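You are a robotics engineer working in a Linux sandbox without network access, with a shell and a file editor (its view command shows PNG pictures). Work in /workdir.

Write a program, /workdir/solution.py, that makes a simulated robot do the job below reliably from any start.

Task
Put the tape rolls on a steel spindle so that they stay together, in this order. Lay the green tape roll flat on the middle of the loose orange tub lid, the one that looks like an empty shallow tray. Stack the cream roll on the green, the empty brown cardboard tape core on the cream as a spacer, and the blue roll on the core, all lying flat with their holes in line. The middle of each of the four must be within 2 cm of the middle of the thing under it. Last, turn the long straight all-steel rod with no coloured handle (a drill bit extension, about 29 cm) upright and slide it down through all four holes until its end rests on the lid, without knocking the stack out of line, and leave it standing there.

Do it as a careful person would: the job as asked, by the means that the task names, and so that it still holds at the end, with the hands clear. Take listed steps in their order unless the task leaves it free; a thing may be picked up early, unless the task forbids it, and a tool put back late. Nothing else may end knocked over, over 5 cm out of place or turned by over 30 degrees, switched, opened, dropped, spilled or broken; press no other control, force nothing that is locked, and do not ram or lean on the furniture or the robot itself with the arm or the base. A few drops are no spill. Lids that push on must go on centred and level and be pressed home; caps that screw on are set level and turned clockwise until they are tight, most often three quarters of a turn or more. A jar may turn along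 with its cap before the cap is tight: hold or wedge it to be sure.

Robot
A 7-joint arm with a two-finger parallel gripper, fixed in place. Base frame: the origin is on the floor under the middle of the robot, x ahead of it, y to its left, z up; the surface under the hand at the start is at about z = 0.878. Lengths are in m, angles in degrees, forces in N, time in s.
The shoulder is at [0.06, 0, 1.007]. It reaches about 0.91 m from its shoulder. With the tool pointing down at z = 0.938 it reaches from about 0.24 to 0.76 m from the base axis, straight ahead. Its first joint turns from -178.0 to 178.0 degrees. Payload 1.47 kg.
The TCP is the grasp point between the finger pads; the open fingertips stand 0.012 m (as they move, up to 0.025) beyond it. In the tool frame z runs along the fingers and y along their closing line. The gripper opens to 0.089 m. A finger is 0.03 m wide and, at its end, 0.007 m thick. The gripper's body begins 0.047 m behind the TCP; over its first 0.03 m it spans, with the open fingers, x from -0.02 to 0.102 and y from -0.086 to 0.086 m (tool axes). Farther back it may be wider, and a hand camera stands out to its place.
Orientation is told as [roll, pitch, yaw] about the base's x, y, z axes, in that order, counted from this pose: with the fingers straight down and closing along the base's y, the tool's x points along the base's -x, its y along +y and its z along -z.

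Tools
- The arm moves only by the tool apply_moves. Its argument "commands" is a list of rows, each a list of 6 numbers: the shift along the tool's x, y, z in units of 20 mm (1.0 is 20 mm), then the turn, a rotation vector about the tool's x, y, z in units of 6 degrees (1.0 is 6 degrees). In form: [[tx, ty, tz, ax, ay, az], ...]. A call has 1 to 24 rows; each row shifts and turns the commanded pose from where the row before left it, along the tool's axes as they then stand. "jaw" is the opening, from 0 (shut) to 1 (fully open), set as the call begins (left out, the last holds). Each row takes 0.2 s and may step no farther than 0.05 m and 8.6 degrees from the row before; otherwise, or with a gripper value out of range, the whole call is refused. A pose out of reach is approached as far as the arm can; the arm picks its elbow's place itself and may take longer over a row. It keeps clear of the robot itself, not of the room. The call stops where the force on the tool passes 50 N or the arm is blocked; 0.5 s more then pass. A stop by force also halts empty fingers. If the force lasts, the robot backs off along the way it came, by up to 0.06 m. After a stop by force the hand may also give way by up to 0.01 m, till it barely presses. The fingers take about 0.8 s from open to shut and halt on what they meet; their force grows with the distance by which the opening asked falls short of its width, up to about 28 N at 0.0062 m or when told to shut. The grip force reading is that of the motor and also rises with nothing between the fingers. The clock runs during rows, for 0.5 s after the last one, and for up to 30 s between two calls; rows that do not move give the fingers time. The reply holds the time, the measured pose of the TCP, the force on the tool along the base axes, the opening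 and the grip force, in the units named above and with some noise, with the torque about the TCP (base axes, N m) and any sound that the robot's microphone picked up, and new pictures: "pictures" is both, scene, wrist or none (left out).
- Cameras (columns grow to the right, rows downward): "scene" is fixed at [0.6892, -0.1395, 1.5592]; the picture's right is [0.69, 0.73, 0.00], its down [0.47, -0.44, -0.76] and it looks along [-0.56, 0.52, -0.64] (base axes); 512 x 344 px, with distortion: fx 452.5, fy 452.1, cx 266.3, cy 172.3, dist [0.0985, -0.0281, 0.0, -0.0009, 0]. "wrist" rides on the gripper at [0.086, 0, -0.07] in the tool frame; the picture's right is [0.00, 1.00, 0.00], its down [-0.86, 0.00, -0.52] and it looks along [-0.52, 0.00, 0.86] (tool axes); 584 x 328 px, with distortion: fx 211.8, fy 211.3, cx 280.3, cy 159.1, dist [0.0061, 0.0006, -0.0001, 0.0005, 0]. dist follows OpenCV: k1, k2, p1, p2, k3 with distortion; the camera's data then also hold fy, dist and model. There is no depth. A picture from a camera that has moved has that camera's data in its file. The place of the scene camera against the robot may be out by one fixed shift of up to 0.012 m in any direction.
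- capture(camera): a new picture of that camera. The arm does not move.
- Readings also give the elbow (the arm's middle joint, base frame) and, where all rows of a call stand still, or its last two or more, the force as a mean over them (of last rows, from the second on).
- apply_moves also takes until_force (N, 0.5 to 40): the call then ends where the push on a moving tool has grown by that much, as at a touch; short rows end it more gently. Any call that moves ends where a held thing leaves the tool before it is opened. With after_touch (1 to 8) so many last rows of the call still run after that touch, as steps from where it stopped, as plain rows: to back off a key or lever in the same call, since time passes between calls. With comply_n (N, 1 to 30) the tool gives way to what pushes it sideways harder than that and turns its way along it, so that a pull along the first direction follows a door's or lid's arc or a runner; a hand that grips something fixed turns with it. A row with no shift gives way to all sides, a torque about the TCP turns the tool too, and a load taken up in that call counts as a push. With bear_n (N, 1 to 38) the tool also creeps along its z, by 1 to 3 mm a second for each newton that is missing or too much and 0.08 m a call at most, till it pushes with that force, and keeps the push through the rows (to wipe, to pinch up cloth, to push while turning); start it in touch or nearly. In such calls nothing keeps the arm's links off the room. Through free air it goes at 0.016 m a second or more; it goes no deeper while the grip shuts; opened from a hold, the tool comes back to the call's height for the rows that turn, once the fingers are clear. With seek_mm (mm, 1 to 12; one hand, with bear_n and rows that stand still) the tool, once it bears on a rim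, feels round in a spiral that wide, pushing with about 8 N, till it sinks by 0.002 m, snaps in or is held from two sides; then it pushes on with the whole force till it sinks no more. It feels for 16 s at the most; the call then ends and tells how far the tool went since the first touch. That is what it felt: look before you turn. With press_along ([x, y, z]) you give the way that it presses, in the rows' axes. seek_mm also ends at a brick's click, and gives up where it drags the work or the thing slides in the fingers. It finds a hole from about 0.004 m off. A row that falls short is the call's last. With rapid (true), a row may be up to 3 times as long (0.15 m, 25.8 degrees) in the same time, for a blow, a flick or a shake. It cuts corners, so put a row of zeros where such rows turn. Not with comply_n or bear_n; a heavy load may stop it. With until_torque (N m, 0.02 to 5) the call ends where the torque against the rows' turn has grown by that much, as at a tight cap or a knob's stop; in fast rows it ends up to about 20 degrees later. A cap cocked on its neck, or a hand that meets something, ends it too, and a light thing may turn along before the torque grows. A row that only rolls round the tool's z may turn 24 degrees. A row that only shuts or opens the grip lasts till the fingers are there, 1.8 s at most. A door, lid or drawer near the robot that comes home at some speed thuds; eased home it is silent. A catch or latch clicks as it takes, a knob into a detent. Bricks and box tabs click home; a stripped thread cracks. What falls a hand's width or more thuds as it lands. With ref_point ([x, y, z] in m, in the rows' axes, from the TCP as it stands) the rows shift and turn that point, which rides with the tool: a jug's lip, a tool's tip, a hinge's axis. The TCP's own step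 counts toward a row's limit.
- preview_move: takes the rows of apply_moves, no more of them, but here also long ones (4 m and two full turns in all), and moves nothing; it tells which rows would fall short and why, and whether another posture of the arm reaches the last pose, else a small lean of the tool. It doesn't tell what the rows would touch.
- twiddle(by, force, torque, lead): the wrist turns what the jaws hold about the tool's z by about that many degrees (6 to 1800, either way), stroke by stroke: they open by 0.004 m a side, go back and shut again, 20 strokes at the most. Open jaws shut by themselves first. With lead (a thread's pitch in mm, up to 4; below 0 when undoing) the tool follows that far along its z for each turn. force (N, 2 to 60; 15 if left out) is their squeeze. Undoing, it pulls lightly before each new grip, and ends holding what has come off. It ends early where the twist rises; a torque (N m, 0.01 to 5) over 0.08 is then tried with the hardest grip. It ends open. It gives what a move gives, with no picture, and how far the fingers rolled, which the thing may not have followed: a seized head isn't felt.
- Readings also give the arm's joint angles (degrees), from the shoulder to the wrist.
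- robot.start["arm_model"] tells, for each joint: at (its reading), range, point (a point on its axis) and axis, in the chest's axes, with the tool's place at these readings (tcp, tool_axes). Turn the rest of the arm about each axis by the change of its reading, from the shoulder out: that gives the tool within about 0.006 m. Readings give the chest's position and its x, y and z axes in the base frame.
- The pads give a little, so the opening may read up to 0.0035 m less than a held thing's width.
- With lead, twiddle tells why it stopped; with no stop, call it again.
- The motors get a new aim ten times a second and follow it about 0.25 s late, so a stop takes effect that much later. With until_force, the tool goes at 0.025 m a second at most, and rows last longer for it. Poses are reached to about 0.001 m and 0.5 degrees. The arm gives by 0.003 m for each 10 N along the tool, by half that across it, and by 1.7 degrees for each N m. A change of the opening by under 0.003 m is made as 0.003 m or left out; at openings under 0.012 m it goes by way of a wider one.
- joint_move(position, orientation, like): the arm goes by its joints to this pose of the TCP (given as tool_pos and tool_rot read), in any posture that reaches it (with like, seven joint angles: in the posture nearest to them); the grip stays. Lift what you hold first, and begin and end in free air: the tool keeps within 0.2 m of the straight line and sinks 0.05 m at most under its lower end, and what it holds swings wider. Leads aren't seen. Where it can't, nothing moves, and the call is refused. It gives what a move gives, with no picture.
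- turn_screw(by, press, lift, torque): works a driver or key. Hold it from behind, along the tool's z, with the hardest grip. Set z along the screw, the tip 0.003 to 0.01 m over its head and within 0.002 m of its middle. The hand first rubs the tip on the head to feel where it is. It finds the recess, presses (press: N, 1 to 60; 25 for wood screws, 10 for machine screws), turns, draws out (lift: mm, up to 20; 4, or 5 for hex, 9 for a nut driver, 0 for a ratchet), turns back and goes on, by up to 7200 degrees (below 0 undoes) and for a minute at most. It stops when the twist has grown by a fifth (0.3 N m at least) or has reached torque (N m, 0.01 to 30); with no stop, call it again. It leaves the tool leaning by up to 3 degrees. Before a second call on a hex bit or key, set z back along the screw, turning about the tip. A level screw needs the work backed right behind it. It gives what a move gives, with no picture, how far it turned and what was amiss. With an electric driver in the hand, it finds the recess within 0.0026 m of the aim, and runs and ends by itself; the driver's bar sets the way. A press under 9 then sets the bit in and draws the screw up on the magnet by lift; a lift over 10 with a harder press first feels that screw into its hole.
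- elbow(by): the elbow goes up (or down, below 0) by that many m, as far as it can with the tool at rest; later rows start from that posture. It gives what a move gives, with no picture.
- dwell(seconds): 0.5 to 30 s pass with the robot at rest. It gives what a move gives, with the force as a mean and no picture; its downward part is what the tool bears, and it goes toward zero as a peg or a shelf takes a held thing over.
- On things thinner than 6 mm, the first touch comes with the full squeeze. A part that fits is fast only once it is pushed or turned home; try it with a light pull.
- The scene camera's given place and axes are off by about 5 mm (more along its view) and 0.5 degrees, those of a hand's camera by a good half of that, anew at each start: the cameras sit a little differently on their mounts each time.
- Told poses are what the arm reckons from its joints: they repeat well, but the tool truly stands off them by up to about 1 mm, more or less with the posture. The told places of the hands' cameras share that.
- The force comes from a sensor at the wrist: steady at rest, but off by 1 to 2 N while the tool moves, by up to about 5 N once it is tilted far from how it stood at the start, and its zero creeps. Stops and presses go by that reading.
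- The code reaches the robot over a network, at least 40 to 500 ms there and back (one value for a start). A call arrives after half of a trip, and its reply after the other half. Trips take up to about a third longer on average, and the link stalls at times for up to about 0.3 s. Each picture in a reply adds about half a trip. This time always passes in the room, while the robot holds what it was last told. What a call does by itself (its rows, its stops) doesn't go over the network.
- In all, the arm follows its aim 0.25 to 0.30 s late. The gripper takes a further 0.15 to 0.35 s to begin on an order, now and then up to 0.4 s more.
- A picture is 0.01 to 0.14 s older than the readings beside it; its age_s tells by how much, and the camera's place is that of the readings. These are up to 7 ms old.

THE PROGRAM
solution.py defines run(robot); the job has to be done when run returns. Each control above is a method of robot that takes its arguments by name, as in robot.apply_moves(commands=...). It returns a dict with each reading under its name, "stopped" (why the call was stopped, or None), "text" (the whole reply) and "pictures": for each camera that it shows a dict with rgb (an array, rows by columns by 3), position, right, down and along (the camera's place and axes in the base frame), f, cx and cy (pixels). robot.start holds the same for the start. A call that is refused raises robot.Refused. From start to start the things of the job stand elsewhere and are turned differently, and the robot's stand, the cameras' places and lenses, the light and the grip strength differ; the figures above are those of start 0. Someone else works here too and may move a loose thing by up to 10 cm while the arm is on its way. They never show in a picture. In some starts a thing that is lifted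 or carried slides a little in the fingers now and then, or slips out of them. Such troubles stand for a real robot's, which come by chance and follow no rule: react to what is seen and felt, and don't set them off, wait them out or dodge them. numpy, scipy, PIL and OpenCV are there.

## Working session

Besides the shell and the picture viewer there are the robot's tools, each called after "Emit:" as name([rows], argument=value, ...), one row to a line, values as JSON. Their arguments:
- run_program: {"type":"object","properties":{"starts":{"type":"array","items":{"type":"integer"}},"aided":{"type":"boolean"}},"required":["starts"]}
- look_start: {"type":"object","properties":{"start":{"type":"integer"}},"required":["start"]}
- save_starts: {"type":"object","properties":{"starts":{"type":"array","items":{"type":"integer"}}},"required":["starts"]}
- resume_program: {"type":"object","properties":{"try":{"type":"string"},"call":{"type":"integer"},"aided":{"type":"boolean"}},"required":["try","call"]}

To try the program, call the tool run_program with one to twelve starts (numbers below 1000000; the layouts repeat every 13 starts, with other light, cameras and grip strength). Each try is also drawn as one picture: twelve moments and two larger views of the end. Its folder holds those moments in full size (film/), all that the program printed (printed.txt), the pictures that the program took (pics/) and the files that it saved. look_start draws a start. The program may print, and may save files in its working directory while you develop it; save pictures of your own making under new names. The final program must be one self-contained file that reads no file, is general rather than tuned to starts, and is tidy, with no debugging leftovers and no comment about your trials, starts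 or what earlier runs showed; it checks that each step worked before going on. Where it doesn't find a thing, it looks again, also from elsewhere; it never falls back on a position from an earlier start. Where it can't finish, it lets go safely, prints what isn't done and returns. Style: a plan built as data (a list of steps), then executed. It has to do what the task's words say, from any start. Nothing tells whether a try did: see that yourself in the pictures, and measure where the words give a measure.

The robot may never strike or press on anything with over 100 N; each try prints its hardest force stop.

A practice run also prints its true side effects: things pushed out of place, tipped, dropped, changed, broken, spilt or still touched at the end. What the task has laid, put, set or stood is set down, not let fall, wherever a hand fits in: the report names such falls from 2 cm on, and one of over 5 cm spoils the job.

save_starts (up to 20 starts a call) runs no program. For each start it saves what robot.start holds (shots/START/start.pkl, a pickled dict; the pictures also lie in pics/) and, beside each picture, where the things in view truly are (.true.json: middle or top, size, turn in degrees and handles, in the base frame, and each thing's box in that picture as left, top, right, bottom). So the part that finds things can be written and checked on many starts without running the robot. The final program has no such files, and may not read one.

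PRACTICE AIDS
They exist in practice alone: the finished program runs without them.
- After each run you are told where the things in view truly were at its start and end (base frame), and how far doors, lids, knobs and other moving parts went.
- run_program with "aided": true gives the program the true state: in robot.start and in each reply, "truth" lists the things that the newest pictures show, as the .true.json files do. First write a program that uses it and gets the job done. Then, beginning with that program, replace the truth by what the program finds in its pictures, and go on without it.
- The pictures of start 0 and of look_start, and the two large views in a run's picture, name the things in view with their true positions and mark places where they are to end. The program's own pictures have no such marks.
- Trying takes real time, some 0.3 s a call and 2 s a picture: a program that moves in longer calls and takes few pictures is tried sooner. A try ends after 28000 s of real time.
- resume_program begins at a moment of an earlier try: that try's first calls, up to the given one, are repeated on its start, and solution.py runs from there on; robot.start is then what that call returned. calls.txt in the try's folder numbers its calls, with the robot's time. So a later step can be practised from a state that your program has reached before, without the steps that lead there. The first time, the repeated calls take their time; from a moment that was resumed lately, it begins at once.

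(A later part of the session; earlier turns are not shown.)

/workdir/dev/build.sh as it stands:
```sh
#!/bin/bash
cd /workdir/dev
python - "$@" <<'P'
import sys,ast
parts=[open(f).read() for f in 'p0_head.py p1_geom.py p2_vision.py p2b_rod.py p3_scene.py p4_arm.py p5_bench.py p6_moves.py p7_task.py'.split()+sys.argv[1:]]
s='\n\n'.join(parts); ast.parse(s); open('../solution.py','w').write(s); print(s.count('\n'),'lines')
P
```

```bash
cd /workdir/dev && cat p0_head.py p1_geom.py p5_bench.py
```

```text
"""Stack four tape rolls on a tub lid and stand a steel rod in their holes.

Things are found in the pictures by colour and then measured by fitting their known outlines to edges.
Each roll is pinched by its wall; it and the thing under it are measured again just before it is set down.
The rod is taken near its thin end, turned upright and stood on its socket, its wider and heavier end.
Lengths are in metres, angles in degrees, forces in newtons.
"""
from collections import Counter
from contextlib import suppress
from dataclasses import dataclass

import cv2
import numpy as np
from scipy.optimize import least_squares
from scipy.spatial import cKDTree
from scipy.spatial.transform import Rotation, Slerp
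# ---------------------------------------------------------------- geometry

UP = np.array([0.0, 0.0, 1.0])
TOOL_DOWN = np.diag([-1.0, 1.0, -1.0])


def norm(v):
    return np.linalg.norm(v, axis=-1)


def unit(v):
    return v / (norm(v)[..., None] + 1e-12)


def level(v):
    """The horizontal part of a vector."""
    return np.asarray(v) * [1.0, 1.0, 0.0]


def at_height(point, z):
    return np.array([point[0], point[1], z])


def spin(vector):
    return Rotation.from_rotvec(vector).as_matrix()


def turn(axis, degrees):
    return spin(np.radians(degrees) * np.asarray(axis, float))


def heading(degrees):
    return turn(UP, degrees)[:, 0]


def heading_of(v):
    return np.degrees(np.arctan2(v[1], v[0]))


def wrap(degrees):
    return (degrees + 180.0) % 360.0 - 180.0


def angle_between(a, b):
    return np.degrees(np.arccos(np.clip(unit(a) @ unit(b), -1.0, 1.0)))


def swing(a, b):
    """The shortest rotation that takes direction a to direction b."""
    return turn(unit(np.cross(a, b)), angle_between(a, b))


def facing(camera_side, lean=0.0):
    """Tool axes with the hand camera on that heading and the fingers leant from straight down towards it."""
    return turn(UP, camera_side) @ turn([0, 1, 0], -lean) @ turn(UP, 180) @ TOOL_DOWN


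def ramp(x, low, high):
    return np.clip((x - low) / (high - low), 0.0, 1.0)


@dataclass
class Pose:
    p: np.ndarray
    R: np.ndarray

    def __matmul__(self, other):
        return Pose(self.p + self.R @ other.p, self.R @ other.R)

    def inverse(self):
        return Pose(-self.R.T @ self.p, self.R.T)

    def outer(self, points):
        return points @ self.R.T + self.p

    def inner(self, points):
        return (points - self.p) @ self.R

    def shifted(self, shift):
        return Pose(self.p + shift, self.R)

    def nudged(self, change):
        """Shifted by change[:3] and turned about its own origin by the rotation vector change[3:]."""
        return Pose(self.p + change[:3], spin(change[3:]) @ self.R)

    @property
    def tilt(self):
        return angle_between(self.R[:, 2], UP)


# ---------------------------------------------------------------- the things and the hand

@dataclass
class Shape:
    """A prism about its own z, with its origin in its middle; a ring if it has a bore."""
    outline: np.ndarray
    height: float
    colour: tuple             # log(red / green) and log(blue / green), against white
    hue_spread: float
    bore: float = 0.0
    rim: float = 0.0          # radius of the best seen edge round the bore
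    roughness: float = 0.0004
    undercut: float = 0.0     # how far above the underside the wall curves in

    @property
    def normals(self):
        tangent = np.roll(self.outline, -1, 0) - np.roll(self.outline, 1, 0)
        return unit(np.cross(tangent, UP))

    @property
    def radius(self):
        return norm(self.outline).mean()

    @property
    def wall(self):
        """How far apart the flat pads stand on the curved wall."""
        return self.radius - np.sqrt(self.bore ** 2 - 0.015 ** 2)

    @property
    def pinch(self):
        """How far the middle of the pinched wall is from the ring's."""
        return self.radius - self.wall / 2 - 0.001


def circle(radius, count=72):
    t = np.linspace(0, 2 * np.pi, count, endpoint=False)
    return radius * np.c_[np.cos(t), np.sin(t), 0 * t]


def rounded_rectangle(a, b, corner, count=96):
    ring = circle(1.0, 720)
    dense = np.sign(ring + 1e-9) * [a - corner, b - corner, 0] + corner * ring
    dense = np.vstack([dense, dense[:1]])
    run = np.r_[0, np.cumsum(norm(np.diff(dense, axis=0)))]
    even = np.linspace(0, run[-1], count, endpoint=False)
    return np.stack([np.interp(even, run, column) for column in dense.T], axis=1)


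SHAPES = {
    "lid": Shape(rounded_rectangle(0.055, 0.085, 0.013), 0.012, (0.60, -0.46), 14, undercut=0.0045),
    "green": Shape(circle(0.0577), 0.036, (-0.43, -0.47), 25, bore=0.038, rim=0.0399),
    "cream": Shape(circle(0.0577), 0.024, (0.045, -0.175), 16, bore=0.038, rim=0.0376),
    "core": Shape(circle(0.0617), 0.036, (0.135, -0.18), 13, bore=0.051, rim=0.0516, roughness=0.0006),
    "blue": Shape(circle(0.0577), 0.048, (-0.37, 0.53), 25, bore=0.038, rim=0.0399),
}
RINGS = [name for name, shape in SHAPES.items() if shape.bore]

ROD_LENGTH, ROD_RADIUS = 0.29, 0.005
SOCKET_LENGTH, SOCKET_RADIUS = 0.04, 0.0085
SHAFT_LENGTH = ROD_LENGTH - SOCKET_LENGTH
FULL_OPENING = 0.089
TITLES = {"lid": "the lid", "green": "the green roll", "cream": "the cream roll", "core": "the core",
          "blue": "the blue roll", "rod": "the rod"}


def fingertip(opening):
    """How far the fingertips stand beyond the TCP; they swing forward as they close."""
    return 0.0255 - 0.0135 * (opening / FULL_OPENING) ** 2.4


def finger_boxes(opening):
    """Boxes (low and high corner, tool frame) round the tips, pads, knuckles and links of both fingers."""
    y, z = opening / 2, fingertip(opening)
    one = np.array([[[-0.013, y, z - 0.006], [0.013, y + 0.009, z]],
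                    [[-0.016, y, z - 0.036], [0.016, y + 0.013, z - 0.005]],
                    [[-0.017, y, z - 0.056], [0.017, y + 0.025, z - 0.030]],
                    [[-0.019, y, -0.080], [0.019, y + 0.044, z - 0.050]]])
    other = np.sort(one * [1, -1, 1], axis=1)
    return np.concatenate([one, other])


HAND_BOXES = np.array([[[-0.025, -0.055, -0.077], [0.025, 0.055, -0.047]],       # palm
                       [[-0.038, -0.055, -0.150], [0.038, 0.055, -0.077]],       # body
                       [[-0.068, -0.025, -0.150], [-0.038, 0.025, -0.070]],      # connector
                       [[0.025, -0.025, -0.130], [0.106, 0.025, -0.047]],        # camera
                       [[-0.046, -0.046, -0.300], [0.046, 0.046, -0.150]]])      # wrist


def box_points(boxes, spacing=0.008):
    """Points on the faces of boxes."""
    points = []
    for low, high in boxes:
        axes = [np.linspace(a, b, int(np.ceil((b - a) / spacing)) + 1) for a, b in zip(low, high)]
        grid = np.stack(np.meshgrid(*axes), axis=-1).reshape(-1, 3)
        points.append(grid[np.any((grid == low) | (grid == high), axis=1)])
    return np.vstack(points)


BODY_POINTS = box_points(HAND_BOXES)


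def hand_points(opening):
    return np.vstack([box_points(finger_boxes(opening)), BODY_POINTS])


def body_points(name):
    """Points all over the top and bottom of a thing, in its own frame."""
    if name == "rod":
        end, thin, thick = ROD_LENGTH / 2, ROD_RADIUS, SOCKET_RADIUS
        return box_points([[[-end, -thin, -thin], [end, thin, thin]],
                           [[end - SOCKET_LENGTH, -thick, -thick], [end, thick, thick]]], 0.004)
    shape = SHAPES[name]
    face = np.vstack([shape.outline * share for share in np.arange(1, shape.bore / shape.radius - 0.01, -0.055)])
    return np.vstack([face + shape.height / 2 * UP, face - shape.height / 2 * UP])


class Relief:
    """A map of how high things stand, seen from above."""
    STEP = 0.003

    def __init__(self, points, floor):
        self.corner = points[:, :2].min(axis=0) - 0.1
        cells = self.cells(points)
        self.heights = np.full(cells.max(axis=0) + 34, floor, np.float32)
        np.maximum.at(self.heights, tuple(cells.T), points[:, 2])
        self.widened = {}

    def cells(self, points):
        return np.round((points[:, :2] - self.corner) / self.STEP).astype(int)

    def headroom(self, points, margin):
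        """By how much the points clear everything that lies within the margin of them sideways."""
        size = 2 * round(margin / self.STEP) + 1
        if size not in self.widened:
            self.widened[size] = cv2.dilate(self.heights, cv2.getStructuringElement(cv2.MORPH_ELLIPSE, (size, size)))
        cells = np.clip(self.cells(points), 0, np.array(self.heights.shape) - 1)
        return np.min(points[:, 2] - self.widened[size][tuple(cells.T)])

    def clearance(self, points, limit):
        """The widest sideways margin, up to the limit, that the points keep from everything as high as they are."""
        kept = 0.0
        for margin in (0.003, 0.006, 0.009, 0.012, 0.015, 0.018, 0.024, 0.03, 0.039, 0.048, 0.06):
            if margin > limit or self.headroom(points, margin) < 0.001:
                break
            kept = margin
        return kept
# ---------------------------------------------------------------- what is known of the bench

COUNTER = 0.878               # about how high the surface under the hand is
TALL, TALLEST = 0.075, 0.22   # what shows above the first height may go on unseen, like clear plastic, to the second


class Bench:
    """Where the things are, as far as is known, and the looks that keep this up to date."""

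    def __init__(self, arm):
        self.arm = arm
        picture = arm.reply["pictures"]["wrist"]
        self.eye = arm.tool.inner(np.array(picture["position"], float))
        self.whites = [estimate_white(picture["rgb"])]
        self.mount_error = np.zeros(6)
        self.unsure_way = None    # the way in which pictures tell the camera's place badly, until a touch has told it
        self.table = COUNTER
        self.middle = at_height(arm.tool.p, COUNTER)
        self.clutter = None       # points of everything that is no part of the job
        self.poses, self.homes, self.lost = {}, {}, set()
        self.held, self.in_hand = None, None
        self.laid = Counter()
        self.rod_in = False

    def rings(self, but=None):
        return [(name, self.poses[name]) for name in RINGS if name != but and name not in self.lost]

    def top(self, name):
        return self.poses[name].p + SHAPES[name].height / 2 * UP

    def lying_on(self, name):
        """The rings that lie on a thing, wholly or in part, the highest first."""
        if name in self.lost or name not in self.poses:
            return []
        under = self.poses[name].outer(body_points(name))
        above = [other for other, pose in self.rings(but=name)
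                 if other != self.held and pose.p[2] > under[:, 2].max()
                 and norm(level(under - pose.p)).min() < SHAPES[other].radius - 0.005]
        return sorted(above, key=lambda other: -self.poses[other].p[2])

    def relief(self, floor, but=None):
        """Everything that the hand must keep off, the robot's own column included."""
        column = at_height(self.arm.model.points[0], 1.5) + np.vstack([circle(r, 200) for r in (0.04, 0.08, 0.11)])
        things = [pose.outer(body_points(name)) for name, pose in self.poses.items() if name not in (but, self.held)]
        return Relief(np.vstack([self.clutter, column, *things]), floor)

    def forget_clutter(self, name, pose):
        """Take the points that belong to a thing of the job out of the clutter."""
        if name == "rod":
            local = np.abs(pose.inner(self.clutter))
            own = np.all(local < [ROD_LENGTH / 2 + 0.012, 0.03, 0.02], axis=1)
        else:
            shape, local = SHAPES[name], pose.inner(self.clutter)
            inside = norm(local[:, :2]) < shape.radius + 0.014 if shape.bore else np.all(
                np.abs(local[:, :2]) < shape.outline.max(axis=0)[:2] + 0.014, axis=1)
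            own = inside & (local[:, 2] < shape.height / 2 + 0.02)
        self.clutter = self.clutter[~own]

    def felt_table(self, height):
        """Bring all heights into line with a touch of the table."""
        rise = height - self.table
        self.table, self.clutter = height, self.clutter + rise * UP
        for poses in (self.poses, self.homes):
            poses.update({name: pose.shifted(rise * UP) for name, pose in poses.items()})
        self.mount_error[:3] += rise * self.unsure_way
        self.unsure_way = None

    def look(self):
        picture = self.arm.photograph("wrist")
        if self.clutter is None:
            self.whites.append(estimate_white(picture["rgb"]))
        if self.held:
            self.poses[self.held] = self.arm.tool @ self.in_hand
        return View(picture, np.median(self.whites, axis=0), self.mount_error, self.arm.tool, self.arm.opening)

    def viewpoint(self, point, camera_side, lean, distance, off_tool=30):
        """A pose from which the camera sees the point, that many degrees off the way that the fingers point."""
        R = facing(camera_side, lean)
        return self.arm.model.within_reach(
            Pose(point - R @ (self.eye + distance * turn([0, 1, 0], -off_tool)[:, 2]), R))

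    def overviews(self):
        """Poses that show much of the bench, the most telling first."""
        base = self.arm.model.points[0]
        for aside, twists in ((0, (90, 0, -90)), (30, (-90, 90)), (-30, (90, -90)), (60, (-90,)), (-60, (90,))):
            point = base + turn(UP, aside) @ (at_height(self.middle, self.table) - base)
            for twist in twists:
                yield self.viewpoint(point, self.arm.model.bearing(point) + twist, 15, 0.455)

    def guesses(self, name, view, reach):
        """Poses to fit a thing from: the last known, then level ones nearby at any likely height, then tilted ones."""
        last, half = self.poses[name], SHAPES[name].height / 2
        yield last
        floors = [self.table] + [self.top(other)[2] for other, _ in self.rings(but=name) if name != "lid"]
        flat = []
        for z in sorted({round(floor + half, 2) for floor in floors} | {round(last.p[2], 2)}):
            flat += propose(view, name, at_height(last.p, z), reach, count=2)
        yield from flat
        if name != "lid":
            for pose in flat:
                for side in range(0, 360, 90):
                    yield Pose(pose.p + 0.012 * UP, turn(heading(side), 20))

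    def measure(self, name, view, reach=0.15):
        """Find the lid or a ring in the view, at or within reach of its last place. Tell if it was found."""
        freedom = dict(height_spread=0.03, tilt_spread=20) if name != "lid" else dict(height_spread=0.008)
        fit = best_fit([view], name, self.guesses(name, view, reach), self.rings(but=name), **freedom)
        if fit:
            pose = fit.pose
            self.poses[name] = pose if pose.tilt > 2.5 else Pose(pose.p, turn(UP, heading_of(pose.R[:, 0])))
            self.lost.discard(name)
        return fit is not None

    def still_there(self, name, view):
        """Whether what shows of a thing's outline is where it was; None if too little of it shows."""
        pose = self.poses[name]
        fit = fit_shape([view], SHAPES[name], pose, self.rings(but=name), reach=0.006, height_spread=0.004)
        if fit.edges[0].expected < 16:
            return None
        return fit.support > 0.5 and norm(fit.pose.p - pose.p) < 0.006

    def notice_changes(self, view, but=None):
        """Follow any uncovered thing that is in full view but no longer where it was."""
        for name, shape in SHAPES.items():
            if name in (but, self.held) or name in self.lost or self.lying_on(name):
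                continue
            shown = view.shows(self.poses[name].outer(top_face(shape)), self.rings(but=name)).mean()
            if shown > 0.7 and self.still_there(name, view) is False:
                self.measure(name, view)

    def measure_held_ring(self, view):
        """Measure how the ring has slid or swung between the pads, which settle the rest of its pose."""
        name, tool, pad = self.held, self.arm.tool, np.array([0, 0, 0.012])
        swings = [turn([0, 1, 0], angle) for angle in (0, 12, -12, 25, -25)]
        guesses = (tool @ Pose(pad - R @ pad + slide, R) @ self.in_hand for R in swings
                   for slide in ([0, 0, 0], [0, 0, 0.01], [0.012, 0, 0], [-0.012, 0, 0]))
        fit = best_fit([view], name, guesses, height_spread=0.03, tilt_spread=20)
        if fit is None:
            raise Trouble(f"{TITLES[name]} is not seen in the fingers")
        seen = tool.inverse() @ fit.pose
        axis, centre = unit(seen.R[:, 2] * [1, 0, 1]), seen.p.copy()
        centre[1] = np.sign(centre[1]) * SHAPES[name].pinch
        if angle_between(axis, -UP) < 2.5 and abs(centre[0]) < 0.003:
            axis, centre[0] = -UP, 0.0
        self.in_hand = Pose(centre, swing(-UP, axis) @ TOOL_DOWN)
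        self.poses[name] = tool @ self.in_hand

    def seen_elsewhere(self, name, view, guesses=()):
        """The fit of a partly hidden thing at another place, if that is clearly better than at its own; else None."""
        last = self.poses[name]
        guesses = [last, *guesses, *(last.shifted(0.02 * heading(side)) for side in range(0, 360, 60))]
        fits = [fit_shape([view], SHAPES[name], guess, self.rings(but=name)) for guess in guesses]
        stayed = max((fit.merit for fit in fits if norm(fit.pose.p - last.p) < 0.006), default=0)
        best = max(fits, key=lambda fit: fit.merit)
        return best if best.merit > 1.4 * stayed else None

    def measure_covered(self, view):
        """Measure the things under other rings by what shows of their sides, from the top down."""
        for name in sorted(SHAPES, key=lambda name: -self.poses[name].p[2]):
            above = self.lying_on(name)
            if above and name != self.held:
                last = self.poses[name]
                guesses = [Pose(at_height(self.poses[above[-1]].p, last.p[2]), last.R)]
                guesses += propose(view, name, last.p, 0.12, count=2) if name == "lid" else []
                fit = self.seen_elsewhere(name, view, guesses)
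                if fit and fit.merit > 13 and fit.support > 0.65:
                    self.poses[name] = fit.pose
```

```bash
cd /workdir/dev && ./build.sh && md5sum ../solution.py && cat p2_vision.py
```

```text
1703 lines
009083d6d0e04a56a8506c86559f7e20  ../solution.py
# ---------------------------------------------------------------- pictures

def estimate_white(rgb):
    """The tint (red, green, blue) of the bright, nearly grey parts of a picture."""
    logs = np.log(rgb.reshape(-1, 3)[::3] + 4.0)
    bright = logs[(logs[:, 1] > np.percentile(logs[:, 1], 70)) & (logs.max(axis=1) < np.log(254))]
    tint = np.zeros(3)
    for reach in (0.3, 0.15, 0.08):
        grey = bright[np.abs(bright - bright[:, 1:2] - tint).max(axis=1) < reach]
        if len(grey) > 50:
            tint = np.median(grey - grey[:, 1:2], axis=0)
    return np.exp(tint)


class View:
    """A white-balanced picture whose bright parts are 1, with its camera and, for the hand camera, the hand."""

    def __init__(self, picture, white, mount_error, tool=None, opening=0.0):
        self.tool, self.opening = tool, opening
        axes = np.array([picture["right"], picture["down"], picture["along"]], float).T
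        self.told = Pose(np.array(picture["position"], float), Rotation.from_matrix(axes).as_matrix())
        self.correct(mount_error)
        self.focal = np.array([picture["f"], picture.get("fy", picture["f"])])
        self.middle = np.array([picture["cx"], picture["cy"]])
        self.distortion = np.array(picture.get("dist", np.zeros(5)), float)
        self.size = np.array(picture["rgb"].shape[1::-1])
        image = (cv2.GaussianBlur(picture["rgb"].astype(np.float32), (0, 0), 0.7) + 4) / white
        self.image = (image / np.percentile(image.mean(axis=2), 90)).astype(np.float32)

    def correct(self, mount_error):
        self.camera = self.told @ Pose(mount_error[:3], spin(mount_error[3:]))

    def project(self, points):
        local = self.camera.inner(points)
        ahead = local[..., 2] > 0.02
        x, y = np.moveaxis(local[..., :2] / np.maximum(local[..., 2:], 0.02), -1, 0)
        k1, k2, p1, p2, k3 = self.distortion
        r2 = x * x + y * y
        near = np.minimum(r2, 1.5 * norm(self.size / 2 / self.focal) ** 2)
        gain = 1 + near * (k1 + near * (k2 + near * k3))
        bent = np.stack([x * gain + 2 * p1 * x * y + p2 * (r2 + 2 * x * x),
                         y * gain + 2 * p2 * x * y + p1 * (r2 + 2 * y * y)], axis=-1)
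        return np.where(ahead[..., None], bent * self.focal + self.middle, -1000.0)

    def rays(self, pixels):
        matrix = np.array([[self.focal[0], 0, self.middle[0]], [0, self.focal[1], self.middle[1]], [0, 0, 1]])
        flat = cv2.undistortPoints(np.asarray(pixels, float).reshape(-1, 1, 2), matrix, self.distortion)[:, 0]
        return unit(np.c_[flat, np.ones(len(flat))] @ self.camera.R.T)

    def pixels_per_metre(self, points):
        return self.focal[0] / np.maximum(self.camera.inner(points)[..., 2], 0.02)

    def sample(self, pixels, image=None):
        pixels = pixels.astype(np.float32)
        return cv2.remap(self.image if image is None else image, pixels[..., 0], pixels[..., 1],
                         cv2.INTER_LINEAR, borderMode=cv2.BORDER_REPLICATE)

    def shows(self, points, others=()):
        """Which points are in the picture and hidden neither by the fingers nor by the (name, pose) others."""
        pixels = self.project(points)
        seen = np.all((pixels > 3) & (pixels < self.size - 4), axis=-1)
        if self.tool is not None:
            eye = self.tool.inner(self.camera.p)
            ray = self.tool.inner(points) - eye + 1e-9
            for low, high in finger_boxes(self.opening):
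                a, b = (low - 0.001 - eye) / ray, (high + 0.001 - eye) / ray
                seen &= np.maximum(np.minimum(a, b).max(axis=-1), 0) > np.minimum(np.maximum(a, b).min(axis=-1), 1)
            seen &= pixels[..., 1] < 0.92 * self.size[1]
        for name, pose in others:
            seen &= ~ring_hides(SHAPES[name], pose.inner(self.camera.p), pose.inner(points))
        return seen

    def overhead(self, centre, reach, step):
        """The points of a level square about the centre, and their pixels."""
        axis = np.arange(-reach, reach + step / 2, step)
        points = centre + np.stack([*np.meshgrid(axis, axis), np.zeros((len(axis), len(axis)))], axis=-1)
        return points, self.project(points)


def ring_hides(shape, eye, points):
    """Which points lie behind a ring as seen from the eye, all in the ring's frame."""
    hidden = np.zeros(points.shape[:-1], bool)
    if shape.bore:
        for z in np.linspace(-0.45, 0.5, 6) * shape.height:
            part = (z - eye[2]) / (points[..., 2] - eye[2] + 1e-9)
            radius = norm(eye[:2] + part[..., None] * (points[..., :2] - eye[:2]))
            hidden |= (points[..., 2] < z - 0.004) & (z < eye[2]) & (radius > shape.bore - 0.001) & (
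                radius < shape.radius + 0.002)
    return hidden


def likeness(colours, shape):
    """How much these colours look like the shape's, from 0 to 1."""
    a, b = np.log(colours[..., 0] / colours[..., 1]), np.log(colours[..., 2] / colours[..., 1])
    off_hue = wrap(np.degrees(np.arctan2(b, a)) - heading_of(shape.colour)) / shape.hue_spread
    strength = np.hypot(a, b) / np.hypot(*shape.colour)
    return (np.exp(-0.5 * off_hue ** 2) * ramp(strength, 0.25, 0.7) * (1 - ramp(strength, 2.2, 3.0))
            * ramp(colours.mean(axis=-1), 0.13, 0.2)).astype(np.float32)


# ---------------------------------------------------------------- fitting outlines

CONTRAST = np.array([[0.12, 1, 0], [0.12, -1, -1], [0.12, 0, 1]])      # brightness counts less than colour


@dataclass
class Edges:
    """Points of a shape's outline (own frame), each with the edge found for it in one view."""
    view: View
    points: np.ndarray
    pixels: np.ndarray
    normals: np.ndarray
    noise: np.ndarray
    expected: int

    def misfit(self, pose):
        return np.sum((self.view.project(pose.outer(self.points)) - self.pixels) * self.normals, axis=1) / self.noise


@dataclass
class Fit:
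    pose: Pose
    edges: list
    support: float = 0.0      # the share of the visible outline that lies on edges
    count: int = 0

    @property
    def good(self):
        return self.support > 0.6 and self.count >= 30

    @property
    def merit(self):
        return self.support * self.count


def find_edges(view, shape, pose, reach, others):
    """Search across the silhouette and the rim of the bore, up to reach from where the pose puts them."""
    points, normals = shape.outline, shape.normals
    wall_seen = np.sum((pose.inner(view.camera.p) - points) * normals, axis=1) > 0
    points = points + np.where(wall_seen, shape.undercut - shape.height / 2, shape.height / 2)[:, None] * UP
    if shape.bore:
        points = np.vstack([points, shape.outline * shape.rim / shape.radius + shape.height / 2 * UP])
        normals = np.vstack([normals, -normals])
    seen = view.shows(pose.outer(points), others)
    points, normals = points[seen], normals[seen]
    if len(points) < 8:
        return Edges(view, np.zeros((0, 3)), np.zeros((0, 2)), np.zeros((0, 2)), np.zeros(0), len(points))
    pixels = view.project(pose.outer(points))
    along = unit(view.project(pose.outer(points + 0.0005 * np.cross(UP, normals))) - pixels)
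    across = along[:, ::-1] * [1, -1]
    across *= np.sign(np.sum((view.project(pose.outer(points + 0.0005 * normals)) - pixels) * across, axis=1))[:, None]
    scale = view.pixels_per_metre(pose.outer(points))
    span = np.maximum(reach * scale, 2.5)[:, None]
    offsets = np.arange(-np.ceil(span.max()) - 3, np.ceil(span.max()) + 3.1, 0.5)
    line = pixels[:, None] + offsets[:, None] * across[:, None]
    colours = np.mean([view.sample(line + side * along[:, None]) for side in (-1.2, 0, 1.2)], axis=0)
    own = likeness(colours, shape)
    contrast = norm((colours[:, 7:-3] - colours[:, 3:-7]) @ CONTRAST)
    inside, outside, offsets = own[:, 1:-9], own[:, 9:-1], offsets[5:-5]
    score = inside * (1 - 0.6 * outside) * contrast / (contrast + 0.06)
    peak = np.zeros(score.shape, bool)
    peak[:, 1:-1] = (contrast[:, 1:-1] >= contrast[:, :-2]) & (contrast[:, 1:-1] > contrast[:, 2:])
    score = score * peak * (contrast > 0.015) * (np.abs(offsets) <= span)
    best = np.clip(np.argmax(score * np.exp(-(offsets / span) ** 2), axis=1), 1, len(offsets) - 2)
    rows = np.arange(len(points))
    before, top, after = (contrast[rows, best + k] for k in (-1, 0, 1))
    offset = offsets[best] + 0.25 * np.clip((before - after) / (before - 2 * top + after - 1e-9), -1, 1)
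    found = score[rows, best] > 0.04
    noise = np.hypot(0.35, shape.roughness * scale)
    return Edges(view, points[found], (pixels + offset[:, None] * across)[found], across[found], noise[found],
                 len(points))


def fit_shape(views, shape, guess, others=(), reach=0.012, height_spread=0.002, tilt_spread=0.5):
    """Move the guess until the outline lies on edges, keeping its height and tilt within their spreads."""
    spread = np.array([0.03, 0.03, height_spread, *np.radians([tilt_spread, tilt_spread, 30])]) / 4
    change, edges = np.zeros(6), []
    for share in (1.0, 0.7, 0.45, 0.3, 0.2, 0.15):
        edges = [find_edges(view, shape, guess.nudged(change), reach * share, others) for view in views]
        if sum(len(e.points) for e in edges) < 12:
            return Fit(guess, edges)

        def misfit(c):
            pose = guess.nudged(c)
            return np.concatenate([e.misfit(pose) for e in edges])

        slope = np.stack([misfit(change + 1e-5 * d) - misfit(change) for d in np.eye(6)], axis=1) / 1e-5
        for _ in range(4):
            error = misfit(change)
            weight = 1 / (1 + (error / max(1.5, 1.5 * np.median(np.abs(error)))) ** 2) ** 2
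            change = change - np.linalg.solve(slope.T * weight @ slope + np.diag(spread ** -2),
                                              slope.T * weight @ error + change / spread ** 2)
    pose = guess.nudged(change)
    count = int(sum(np.sum(np.abs(e.misfit(pose)) < 2.5) for e in edges))
    return Fit(pose, edges, count / max(sum(e.expected for e in edges), 1), count)


def top_face(shape):
    """Points on the top of a shape, in its own frame."""
    share = (1 + shape.bore / shape.radius) / 2 if shape.bore else 0.8
    return shape.outline * share + shape.height / 2 * UP


def has_own_colour(views, name, pose, others=()):
    """Whether the top face at this pose looks more like this thing than like any other."""
    points = pose.outer(top_face(SHAPES[name]))
    colours = np.vstack([view.sample(view.project(points)[None])[0][view.shows(points, others)] for view in views])
    if len(colours) < 10:
        return False
    votes = {other: likeness(colours, shape).mean() for other, shape in SHAPES.items()}
    return votes[name] > 0.35 and max(votes, key=votes.get) == name


def propose(view, name, centre, reach, count=3):
    """Likely level poses of a thing at the centre's height, from matching its top face to a colour map."""
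    shape, step = SHAPES[name], 0.003
    points, pixels = view.overhead(centre + shape.height / 2 * UP, reach + 0.1, step)
    own = likeness(view.sample(pixels), shape) * np.all((pixels > 0) & (pixels < view.size), axis=-1)
    axis = np.arange(-35, 36) * step
    x, y = np.meshgrid(axis, axis)
    yaws = [0] if shape.bore else range(0, 180, 10)
    scores = []
    for yaw in yaws:
        if shape.bore:
            outside, hole = np.hypot(x, y) - shape.radius, np.hypot(x, y) < shape.bore - 0.008
            face = (outside < 0) & (np.hypot(x, y) > shape.rim)
        else:
            local = np.abs(np.dstack([x, y, 0 * x]) @ turn(UP, yaw)) - shape.outline.max(axis=0)
            outside = local[..., :2].max(axis=-1)
            face, hole = outside < 0, np.zeros(x.shape, bool)
        around = (outside > 0.004) & (outside < 0.018)
        kernel = face / face.sum() - 0.5 * around / around.sum() - 0.5 * hole / max(hole.sum(), 1)
        scores.append(cv2.filter2D(own.astype(np.float32), -1, kernel.astype(np.float32),
                                   borderType=cv2.BORDER_CONSTANT))
    score = np.max(scores, axis=0) * (norm(level(points - centre)) <= reach)
    poses = []
    while len(poses) < count and score.max() > 0.12:
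        best = np.unravel_index(np.argmax(score), score.shape)
        yaw = yaws[int(np.argmax([s[best] for s in scores]))]
        poses.append(Pose(at_height(points[best], centre[2]), turn(UP, yaw)))
        score[norm(points - points[best]) < 0.02] = 0
    return poses


def best_fit(views, name, guesses, others=(), **freedom):
    """The best supported fit of the right colour from these guesses, or None."""
    best = None
    for guess in guesses:
        fit = fit_shape(views, SHAPES[name], guess, others, **freedom)
        if fit.good and has_own_colour(views, name, fit.pose, others):
            if best is None or fit.merit > best.merit:
                best = fit
            if best.support > 0.85 and best.count > 60:
                break
    return best
```

```bash
cd /workdir/dev && cat t30.py lg.py dbg.py && cat p6_moves.py
```

```text
from lg import *
import re
np.set_printoptions(precision=1)
rows=[]
for d in sorted(glob.glob('/workdir/runs/0[12]*')):
    if d.split('/')[-1][:3] in ('020','021','022'): continue
    try: r=Run(d.split('/')[-1])
    except Exception: continue
    tr=open(d+'/trace.txt').read().split('\n')
    idx=[i for i,(t,k,x) in enumerate(r.L) if t.endswith('lower') and 'place_ring' in t]
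    if not idx: continue
    i=idx[0]; T=r.truth(i); tool=tool_of(r.L[i][2]); k=[j for j,l in enumerate(tr) if l.startswith('#%d '%i)][0]
    def last(p):
        l=[l for l in tr[:k] if l.startswith(p)][-1]; return l
    try:
        l=last('     measure True lid'); lid=np.array(l[l.index('[')+1:l.index(']')].split(),float)
        l=last('     held green'); h=np.array(l[l.rindex('[')+1:l.rindex(']')].split(),float)/1000
    except Exception: continue
    B=np.array([unit(level(tool.R[:,0])),unit(level(tool.R@(h*[0,1,0])))])
    g,L=np.array(T['green']['centre']),np.array(T['lid']['centre']); T2=r.truth(i+4)
    rows.append(np.r_[B@(lid-L),B@(tool.outer(h)-g),B@(tool.outer(h)-lid),B@(g-L),B@(np.array(T2['green']['centre'])-g)*(T2['green']['tilt']<2),T2['green']['tilt']/1000,abs(B[1]@heading(T['lid']['yaw']))/1000]*1000)
R=np.array(rows); print(len(R),'cols (camera side, away from fingers): lid belief err | ring belief err | arrival | true offset | release drag | tilt | y along lid')
print(R.mean(0)); print(R.std(0)); print(R[R[:,10]>2])
from data import *
import time,glob,sys
exec(''.join(open('/workdir/dev/'+f).read() for f in ['p0_head.py','p1_geom.py','p2_vision.py','p2b_rod.py','p3_scene.py','p4_arm.py','p5_bench.py','p6_moves.py','p7_task.py']))
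np.set_printoptions(suppress=True,linewidth=170,precision=1)
def tool_of(r): return Pose(np.array(r['tool_pos']),Rotation.from_euler('xyz',r['tool_rot'],degrees=True).as_matrix()@TOOL_DOWN)
class Run:
    def __init__(s,name):
        s.dir=glob.glob('/workdir/runs/'+name)[-1]; s.L=pickle.load(open(s.dir+'/log.pkl','rb'))
        s.clutter,s.poses,s.table,s.err=pickle.load(open(s.dir+'/bench.pkl','rb'))
        for l in open(s.dir+'/trace.txt'):
            if l.startswith('     table'): s.err=np.array(l[l.index('[')+1:l.index(']')].split(),float); s.table=float(l.split()[1]); break
        s.looks=[i for i,(t,k,r) in enumerate(s.L) if 'wrist' in (r.get('pictures') or {})]
        s.white=np.median([estimate_white(s.L[i][2]['pictures']['wrist']['rgb']) for i in s.looks[:11]],0)
    def view(s,i):
        r=s.L[i][2]; return View(r['pictures']['wrist'],s.white,s.err,tool_of(r),max(r['width'],0))
    def truth(s,i):
        T={}
        for t,k,r in s.L[:i+1]:
            for x in r.get('truth') or []: T[key(x)]=x
        return T
    def pose(s,i,n):
        t=s.truth(i)[n]; return Pose(np.array(t['centre']),turn(UP,t['yaw']))
    def rgb(s,i): return s.L[i][2]['pictures']['wrist']['rgb'][...,::-1].copy()
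def draw(im,fit,k=2,gain=0):
    for e in fit.edges:
        m=e.misfit(fit.pose)
        for px,mm,n,sg in zip(e.pixels,m,e.normals,e.noise):
            a=tuple(np.round((px+0.5)*k-0.5).astype(int))
            cv2.circle(im,a,1,(255,255,0) if abs(mm)<2.5 else (0,0,255),-1)
            if gain: cv2.line(im,a,tuple(np.round((px-gain*mm*sg*n+0.5)*k-0.5).astype(int)),(255,0,255),1)
def save(ims,cols):
    ims=list(ims)
    while len(ims)%cols: ims.append(np.zeros_like(ims[0]))
    cv2.imwrite('/workdir/v/a.png',np.vstack([np.hstack(ims[i:i+cols]) for i in range(0,len(ims),cols)]))
class FakeArm: pass
def fake_bench(r,i,held=None):
    b=Bench.__new__(Bench); b.arm=FakeArm(); b.arm.tool=tool_of(r.L[i][2]); b.arm.model=Kinematics(r.L[0][2]); b.arm.opening=r.L[i][2]['width']; b.arm.reply=r.L[i][2]
    b.table=r.table; b.clutter=r.clutter; b.lost=set(); b.held=held; b.laid=Counter(); b.mount_error=r.err
    T=r.truth(i); b.poses={n:(r.pose(i,n) if n in T else Pose(*r.poses[n])) for n in SHAPES}; b.homes={n:Pose(*r.poses[n]) for n in SHAPES}
    if held: b.in_hand=b.arm.tool.inverse()@b.poses[held] if held!='rod' else None
    return b


# ======== development wrapper
import pickle, time
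_run = run
def _key(t):
    n=t['name']
    if n=='tape roll': return {36:'green',24:'cream',48:'blue'}[round(t['size'][2]*1000)]
    return {'spent tape roll':'core','tub lid':'lid','drill bit extension':'rod','water bottle':'bottle'}.get(n,n)
TRUTH={}
_f=open('trace.txt','w')
_print=print
def trace(*a): _print(*a,file=_f,flush=True)
def print(*a): trace('>>>',*a); _print(*a)
class Spy:
    def __init__(self, robot):
        self.robot=robot; self.start=robot.start; self.Refused=robot.Refused; self.log=[]; self.note('start',{},robot.start)
    def note(self,name,kw,r):
        import sys
        f=sys._getframe(); names=[]
        while f:
            if f.f_code.co_name not in('note','call','go','g','run','<module>','__init__','move','photograph') and 'solution' in f.f_code.co_filename: names.append(f.f_code.co_name)
            f=f.f_back
        tag='/'.join(names[::-1][-4:])
        self.log.append((tag,{k:v for k,v in kw.items() if k!='commands'},{k:v for k,v in r.items() if k not in('scene','wrist')}))
        trace('#%d'%(len(self.log)-1),tag,r['clock'],r['tool_pos'],r['tool_rot'],'F',r['wrist_force'],'w',r['width'],r['grasp_force'],'q',[round(a) for a in r['joint angles']],(r['stopped'] or '')[:90],[l for l in r['text'].split('\n') if 'sound' in l or 'thud' in l or 'heard' in l] or '')
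        for t in r.get('truth') or []:
            n=_key(t)
            if n in TRUTH and np.linalg.norm(np.array(TRUTH[n]['centre'])-t['centre'])>0.0015:
                trace('     * true',n,t['centre'],t.get('yaw'),t.get('tilt'))
            TRUTH[n]=t
    def __getattr__(self,name):
        def go(**kw):
            r=getattr(self.robot,name)(**kw)
            if 'tool_pos' in r: self.note(name,kw,r)
            return r
        return go
def run(robot):
    spy=Spy(robot)
    try: _run(spy)
    finally: pickle.dump(spy.log,open('log.pkl','wb'))

def _err(name,pose):
    t=TRUTH.get(name)
    return '%s %s tilt %.1f'%(name,np.round(pose.p,4),pose.tilt)+(' err %s true tilt %s'%(np.round((pose.p-t['centre'])*1000,1),t.get('tilt')) if t else '')
def _wrap(owner,attr,after):
    f=getattr(owner,attr) if owner else globals()[attr]
    def g(*a,**k):
        r=f(*a,**k); after(r,*a,**k); return r
    if owner: setattr(owner,attr,g)
    else: globals()[attr]=g
_wrap(Bench,'measure',lambda r,b,n,*a,**k: trace('     measure',r,_err(n,b.poses[n])))
_wrap(Bench,'measure_held_ring',lambda r,b,v: trace('     held',_err(b.held,b.poses[b.held]),'in hand',np.round(b.in_hand.p*1000,1)))
def _st(r,b,n,v):
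    f=fit_shape([v],SHAPES[n],b.poses[n],b.rings(but=n),reach=0.006,height_spread=0.004)
    if r is not True or f.support<0.8 or f.count<45 or b.held: trace('     still',n,r,round(f.support,2),f.count,np.round((f.pose.p-b.poses[n].p)*1000,1))
_wrap(Bench,'still_there',_st)
_wrap(Bench,'measure_covered',lambda r,b,v: [trace('     covered',_err(n,b.poses[n])) for n in SHAPES])
_wrap(Bench,'felt_table',lambda r,b,h: trace('     table',h,np.round(b.mount_error,4)))
_wrap(None,'fit_rod',lambda r,*a: trace('     rod %.2f'%r[1],_err('rod',r[0]),round(heading_of(r[0].R[:,0]),1)))
def _cal(r,*a): trace('     calibrate',np.round(r[0],4),r[1]); [trace('       ',_err(n,p)) for n,p in r[2].items()]
_wrap(None,'calibrate',_cal)
_wrap(None,'easiest',lambda r,b,o,s: trace('     options',len(o),np.round(sorted(x[0] for x in o)[:4],4)))
def _rel(r,b,*a,**k):
    if not hasattr(b,'saved'): b.saved=1; pickle.dump((b.clutter,{n:(p.p,p.R) for n,p in b.poses.items()},b.table,b.mount_error),open('bench.pkl','wb'))
_wrap(Bench,'relief',_rel)
_wrap(None,'propose_rod',lambda r,*a,**k: [trace('     bar',_err('rod',p),round(heading_of(p.R[:,0]))) for p in r])
_wrap(None,'fit_held_rod',lambda r,v,h: trace('     held rod',np.round(r.p*1000,1),'swing %.1f'%np.degrees(np.arcsin(r.R[2,0])),'seen' if r is not h else 'hidden'))
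_wrap(Bench,'seen_elsewhere',lambda r,b,n,*a: r and trace('     elsewhere',_err(n,r.pose),round(r.support,2),r.count))
# ---------------------------------------------------------------- getting about

MARGIN = 0.018                # kept round and under the hand and its load on the way
TOUCH = 3.0


def arch(heights):
    """The lowest line without hollows that lies nowhere under these evenly spaced heights."""
    corners = [0]
    while corners[-1] < len(heights) - 1:
        rises = heights[corners[-1] + 1:] - heights[corners[-1]]
        corners.append(corners[-1] + 1 + int(np.argmax(rises / np.arange(1, len(rises) + 1))))
    return np.interp(np.arange(len(heights)), corners, heights[corners])


def moving_points(bench, opening):
    """Points of the hand and what it holds, in the tool frame."""
    load = [bench.in_hand.outer(body_points(bench.held))] if bench.held else []
    return np.vstack([hand_points(opening), *load])


def lifted(pose, points, relief, sideways=MARGIN):
    """The pose, raised as far as it takes for the points to keep their margin."""
    return pose.shifted(max(0.0, MARGIN - relief.headroom(pose.outer(points), sideways)) * UP)


def route(bench, goal, opening):
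    """The lowest way to the goal that the arm reaches, straight or bowed to a side, over all that stands about."""
    model, points, relief = bench.arm.model, moving_points(bench, opening), bench.relief(bench.table)
    line = model.between(bench.arm.tool, goal)
    # The start may be a tight place, so the margin grows from what there is.
    tight = max(relief.clearance(line[0].outer(points), MARGIN), Relief.STEP)
    margins = [min(tight + Relief.STEP * step, MARGIN) for step in range(len(line) - 1)] + [MARGIN]
    bows = [np.zeros(3), -0.15 * heading(model.bearing(goal.p))]
    bows += [size * heading(side) for size in (0.04, 0.1) for side in range(0, 360, 45)]
    options = []
    for bow in [bow for bow in bows if norm(bow) < 0.01 * len(line)]:
        path = [pose.shifted(np.sin(phase) * bow) for pose, phase in zip(line, np.linspace(0, np.pi, len(line)))]
        heights = np.array([lifted(pose, points, relief, margin).p[2] for pose, margin in zip(path, margins)])
        heights = arch(np.maximum(heights, np.r_[heights[1:], 0]))
        options.append((heights.mean() + 0.4 * norm(bow),
                        [Pose(at_height(pose.p, z), pose.R) for pose, z in zip(path, heights)]))
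    path = easiest(bench, options, lambda path: path[2::3] + path[-1:])
    if path is None:
        raise OutOfReach("the way is out of reach")
    return path


def travel(bench, goal, opening=None):
    """Go up, across and down to the goal."""
    arm = bench.arm
    path = route(bench, goal, max(arm.opening, opening or 0.0))
    speed = 0.12 if bench.held else 0.17
    if path[0].p[2] > arm.tool.p[2] + 0.002:
        arm.move(path[0], speed=speed)
    arm.move(*path[1:], speed=speed, opening=opening)
    arm.keep_elbow_up()
    if path[-1].p[2] > goal.p[2] + 0.002:
        arm.move(goal, speed=0.08)


def go_and_look(bench, pose):
    """Look from the pose, or from above it if something stands there."""
    opening = None if bench.held else FULL_OPENING
    travel(bench, lifted(pose, moving_points(bench, FULL_OPENING), bench.relief(bench.table)), opening)
    return bench.look()


def backed(pose, distance):
    """The pose drawn back along the fingers."""
    return pose.shifted(-distance * pose.R[:, 2])


def easiest(bench, options, stages):
    """Of the (cost, pose) options, the cheapest pose for which the arm reaches all of stages(pose), or None."""
    for _, pose in sorted(options, key=lambda option: option[0]):
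        if all(bench.arm.model.solve(stage) is not None for stage in stages(pose)):
            return pose
    return None


def awkwardness(bench, pose):
    """A small cost, like a lack of clearance in metres, for turning the wrist far and for reaching far."""
    model = bench.arm.model
    twist = model.twist(pose)
    return (2e-5 * abs(twist - model.twist(bench.arm.tool)) + 4e-4 * max(0.0, abs(twist) - 130)
            + 0.3 * max(0.0, norm(level(pose.p - model.points[0])) - 0.6))


def room(relief, pose, opening):
    """The clearance of the fingers and, wanting more, of the hand's body at a pose; 0 if either has none."""
    fingers = relief.clearance(pose.outer(box_points(finger_boxes(opening))), 0.018)
    body = relief.clearance(pose.outer(BODY_POINTS), 0.06)
    return fingers + 0.4 * body if fingers >= 0.006 and body >= 0.009 else 0.0


# ---------------------------------------------------------------- surveying and searching

def sighting(view, name, centre, reach):
    """The best fit of a thing lying flat at about the centre's height, within reach of it, or None."""
    centre = centre + SHAPES[name].height / 2 * UP
    return best_fit([view], name, propose(view, name, centre, reach), height_spread=0.04)


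def agreeing(fits):
    """The largest group of fits that put a thing in the same place, joined into one."""
    groups = [[other for other in fits if norm(other.pose.p - fit.pose.p) < 0.02] for fit in reversed(fits)]
    group = max(groups, key=len)
    return Fit(group[0].pose, [edges for fit in group for edges in fit.edges])


def survey(bench):
    """Find the lid and the rings, the table's height, what else stands about and how the hand camera sits."""
    arm = bench.arm
    scene = arm.photograph("scene")
    first = [View(scene, estimate_white(scene["rgb"]), np.zeros(6)), bench.look()]
    seen = [sighting(view, name, bench.middle, 0.55) for view in first for name in SHAPES]
    places = np.array([fit.pose.p for fit in seen if fit] or [bench.middle])
    bench.middle = at_height((places.min(axis=0) + places.max(axis=0)) / 2, bench.table)
    with suppress(Trouble):
        arm.move(arm.tool.shifted(max(0.0, COUNTER + 0.38 - arm.tool.p[2]) * UP), opening=FULL_OPENING)
    stations, fits = [], {name: [] for name in SHAPES}
    for pose in bench.overviews():
        arm.swing_to(pose)
        stations.append([bench.look()])
        inward = -heading(arm.model.bearing(pose.p))
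        for way in (inward, turn(UP, 70) @ inward):
            arm.move(pose.shifted(0.05 * way))
            stations[-1].append(bench.look())
        for name in SHAPES:
            fits[name] += filter(None, (sighting(view, name, bench.middle, 0.55) for view in stations[-1]))
        if len(stations) >= 3 and all(len(found) >= 2 for found in fits.values()):
            break
    missing = [TITLES[name] for name, found in fits.items() if not found]
    if missing:
        raise Trouble(f"not found: {', '.join(missing)}")
    joined = {name: agreeing(found) for name, found in fits.items()}
    table = np.median([fit.pose.p[2] - SHAPES[name].height / 2 for name, fit in joined.items()])
    bench.mount_error, bench.table, bench.poses = calibrate(sum(stations, []), joined, table)
    bench.unsure_way = UP @ stations[0][0].camera.R
    bench.homes = dict(bench.poses)
    bench.clutter = np.vstack([raised_points(views, bench.table) for views in stations])
    for name, found in fits.items():
        for pose in [bench.poses[name]] + [f.pose for f in found if norm(f.pose.p - bench.poses[name].p) > 0.02]:
            bench.forget_clutter(name, pose)
    tall = bench.clutter[:, 2] > bench.table + TALL
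    neighbours = cKDTree(bench.clutter).query_ball_point(bench.clutter, 0.02, return_length=True)
    bench.clutter[tall, 2] = np.maximum(bench.clutter[tall, 2], bench.table + TALLEST)
    bars = propose_rod([views[0] for views in stations], at_height(bench.middle, bench.table + ROD_RADIUS), 0.35,
                       bench.rings(), count=2)
    bench.clutter = np.vstack([bench.clutter[neighbours >= np.where(tall, 10, 20)],
                               *(bar.outer(body_points("rod")) for bar in bars)])


def surveyed(bench):
    return bench.clutter is not None


def tour(bench):
    """Views from one high place after another. Up there, the empty arm unwinds if it has grown twisted."""
    for pose in bench.overviews():
        with suppress(OutOfReach):
            view = go_and_look(bench, pose)
            if not bench.held and bench.arm.twisted:
                bench.arm.swing_to(bench.arm.tool)
            yield view


def search(bench, name):
    """Look for the lid or a ring all over the bench."""
    for view in tour(bench):
        found = bench.measure(name, view, reach=0.55)
        bench.notice_changes(view, but=name)
        if found:
            return
    raise Trouble(f"{TITLES[name]} is not found")


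def remeasure(bench, name, view):
    """Measure a thing that the hand has come to; it must still be about where the hand was sent."""
    before = bench.poses[name]
    if not bench.measure(name, view):
        bench.lost.add(name)
        raise Trouble(f"{TITLES[name]} is no longer here")
    bench.notice_changes(view, but=name)
    after = bench.poses[name]
    if norm(after.p - before.p) > 0.012 or angle_between(after.R[:, 2], before.R[:, 2]) > 8:
        raise Trouble(f"{TITLES[name]} is not where it was")


def inspect_stack(bench):
    """Look at the lid and what lies on it from the side and above, and measure all of it."""
    point = bench.top("lid") + 0.07 * UP
    relief, bearing = bench.relief(bench.table), bench.arm.model.bearing(point)
    poses = [bench.viewpoint(point, bearing + twist, 62, 0.32, 22) for twist in (90, -90)]
    points = moving_points(bench, FULL_OPENING)
    view = go_and_look(bench, min(poses, key=lambda pose: lifted(pose, points, relief).p[2] + awkwardness(bench, pose)))
    bench.notice_changes(view)
    bench.measure_covered(view)
    return view
```

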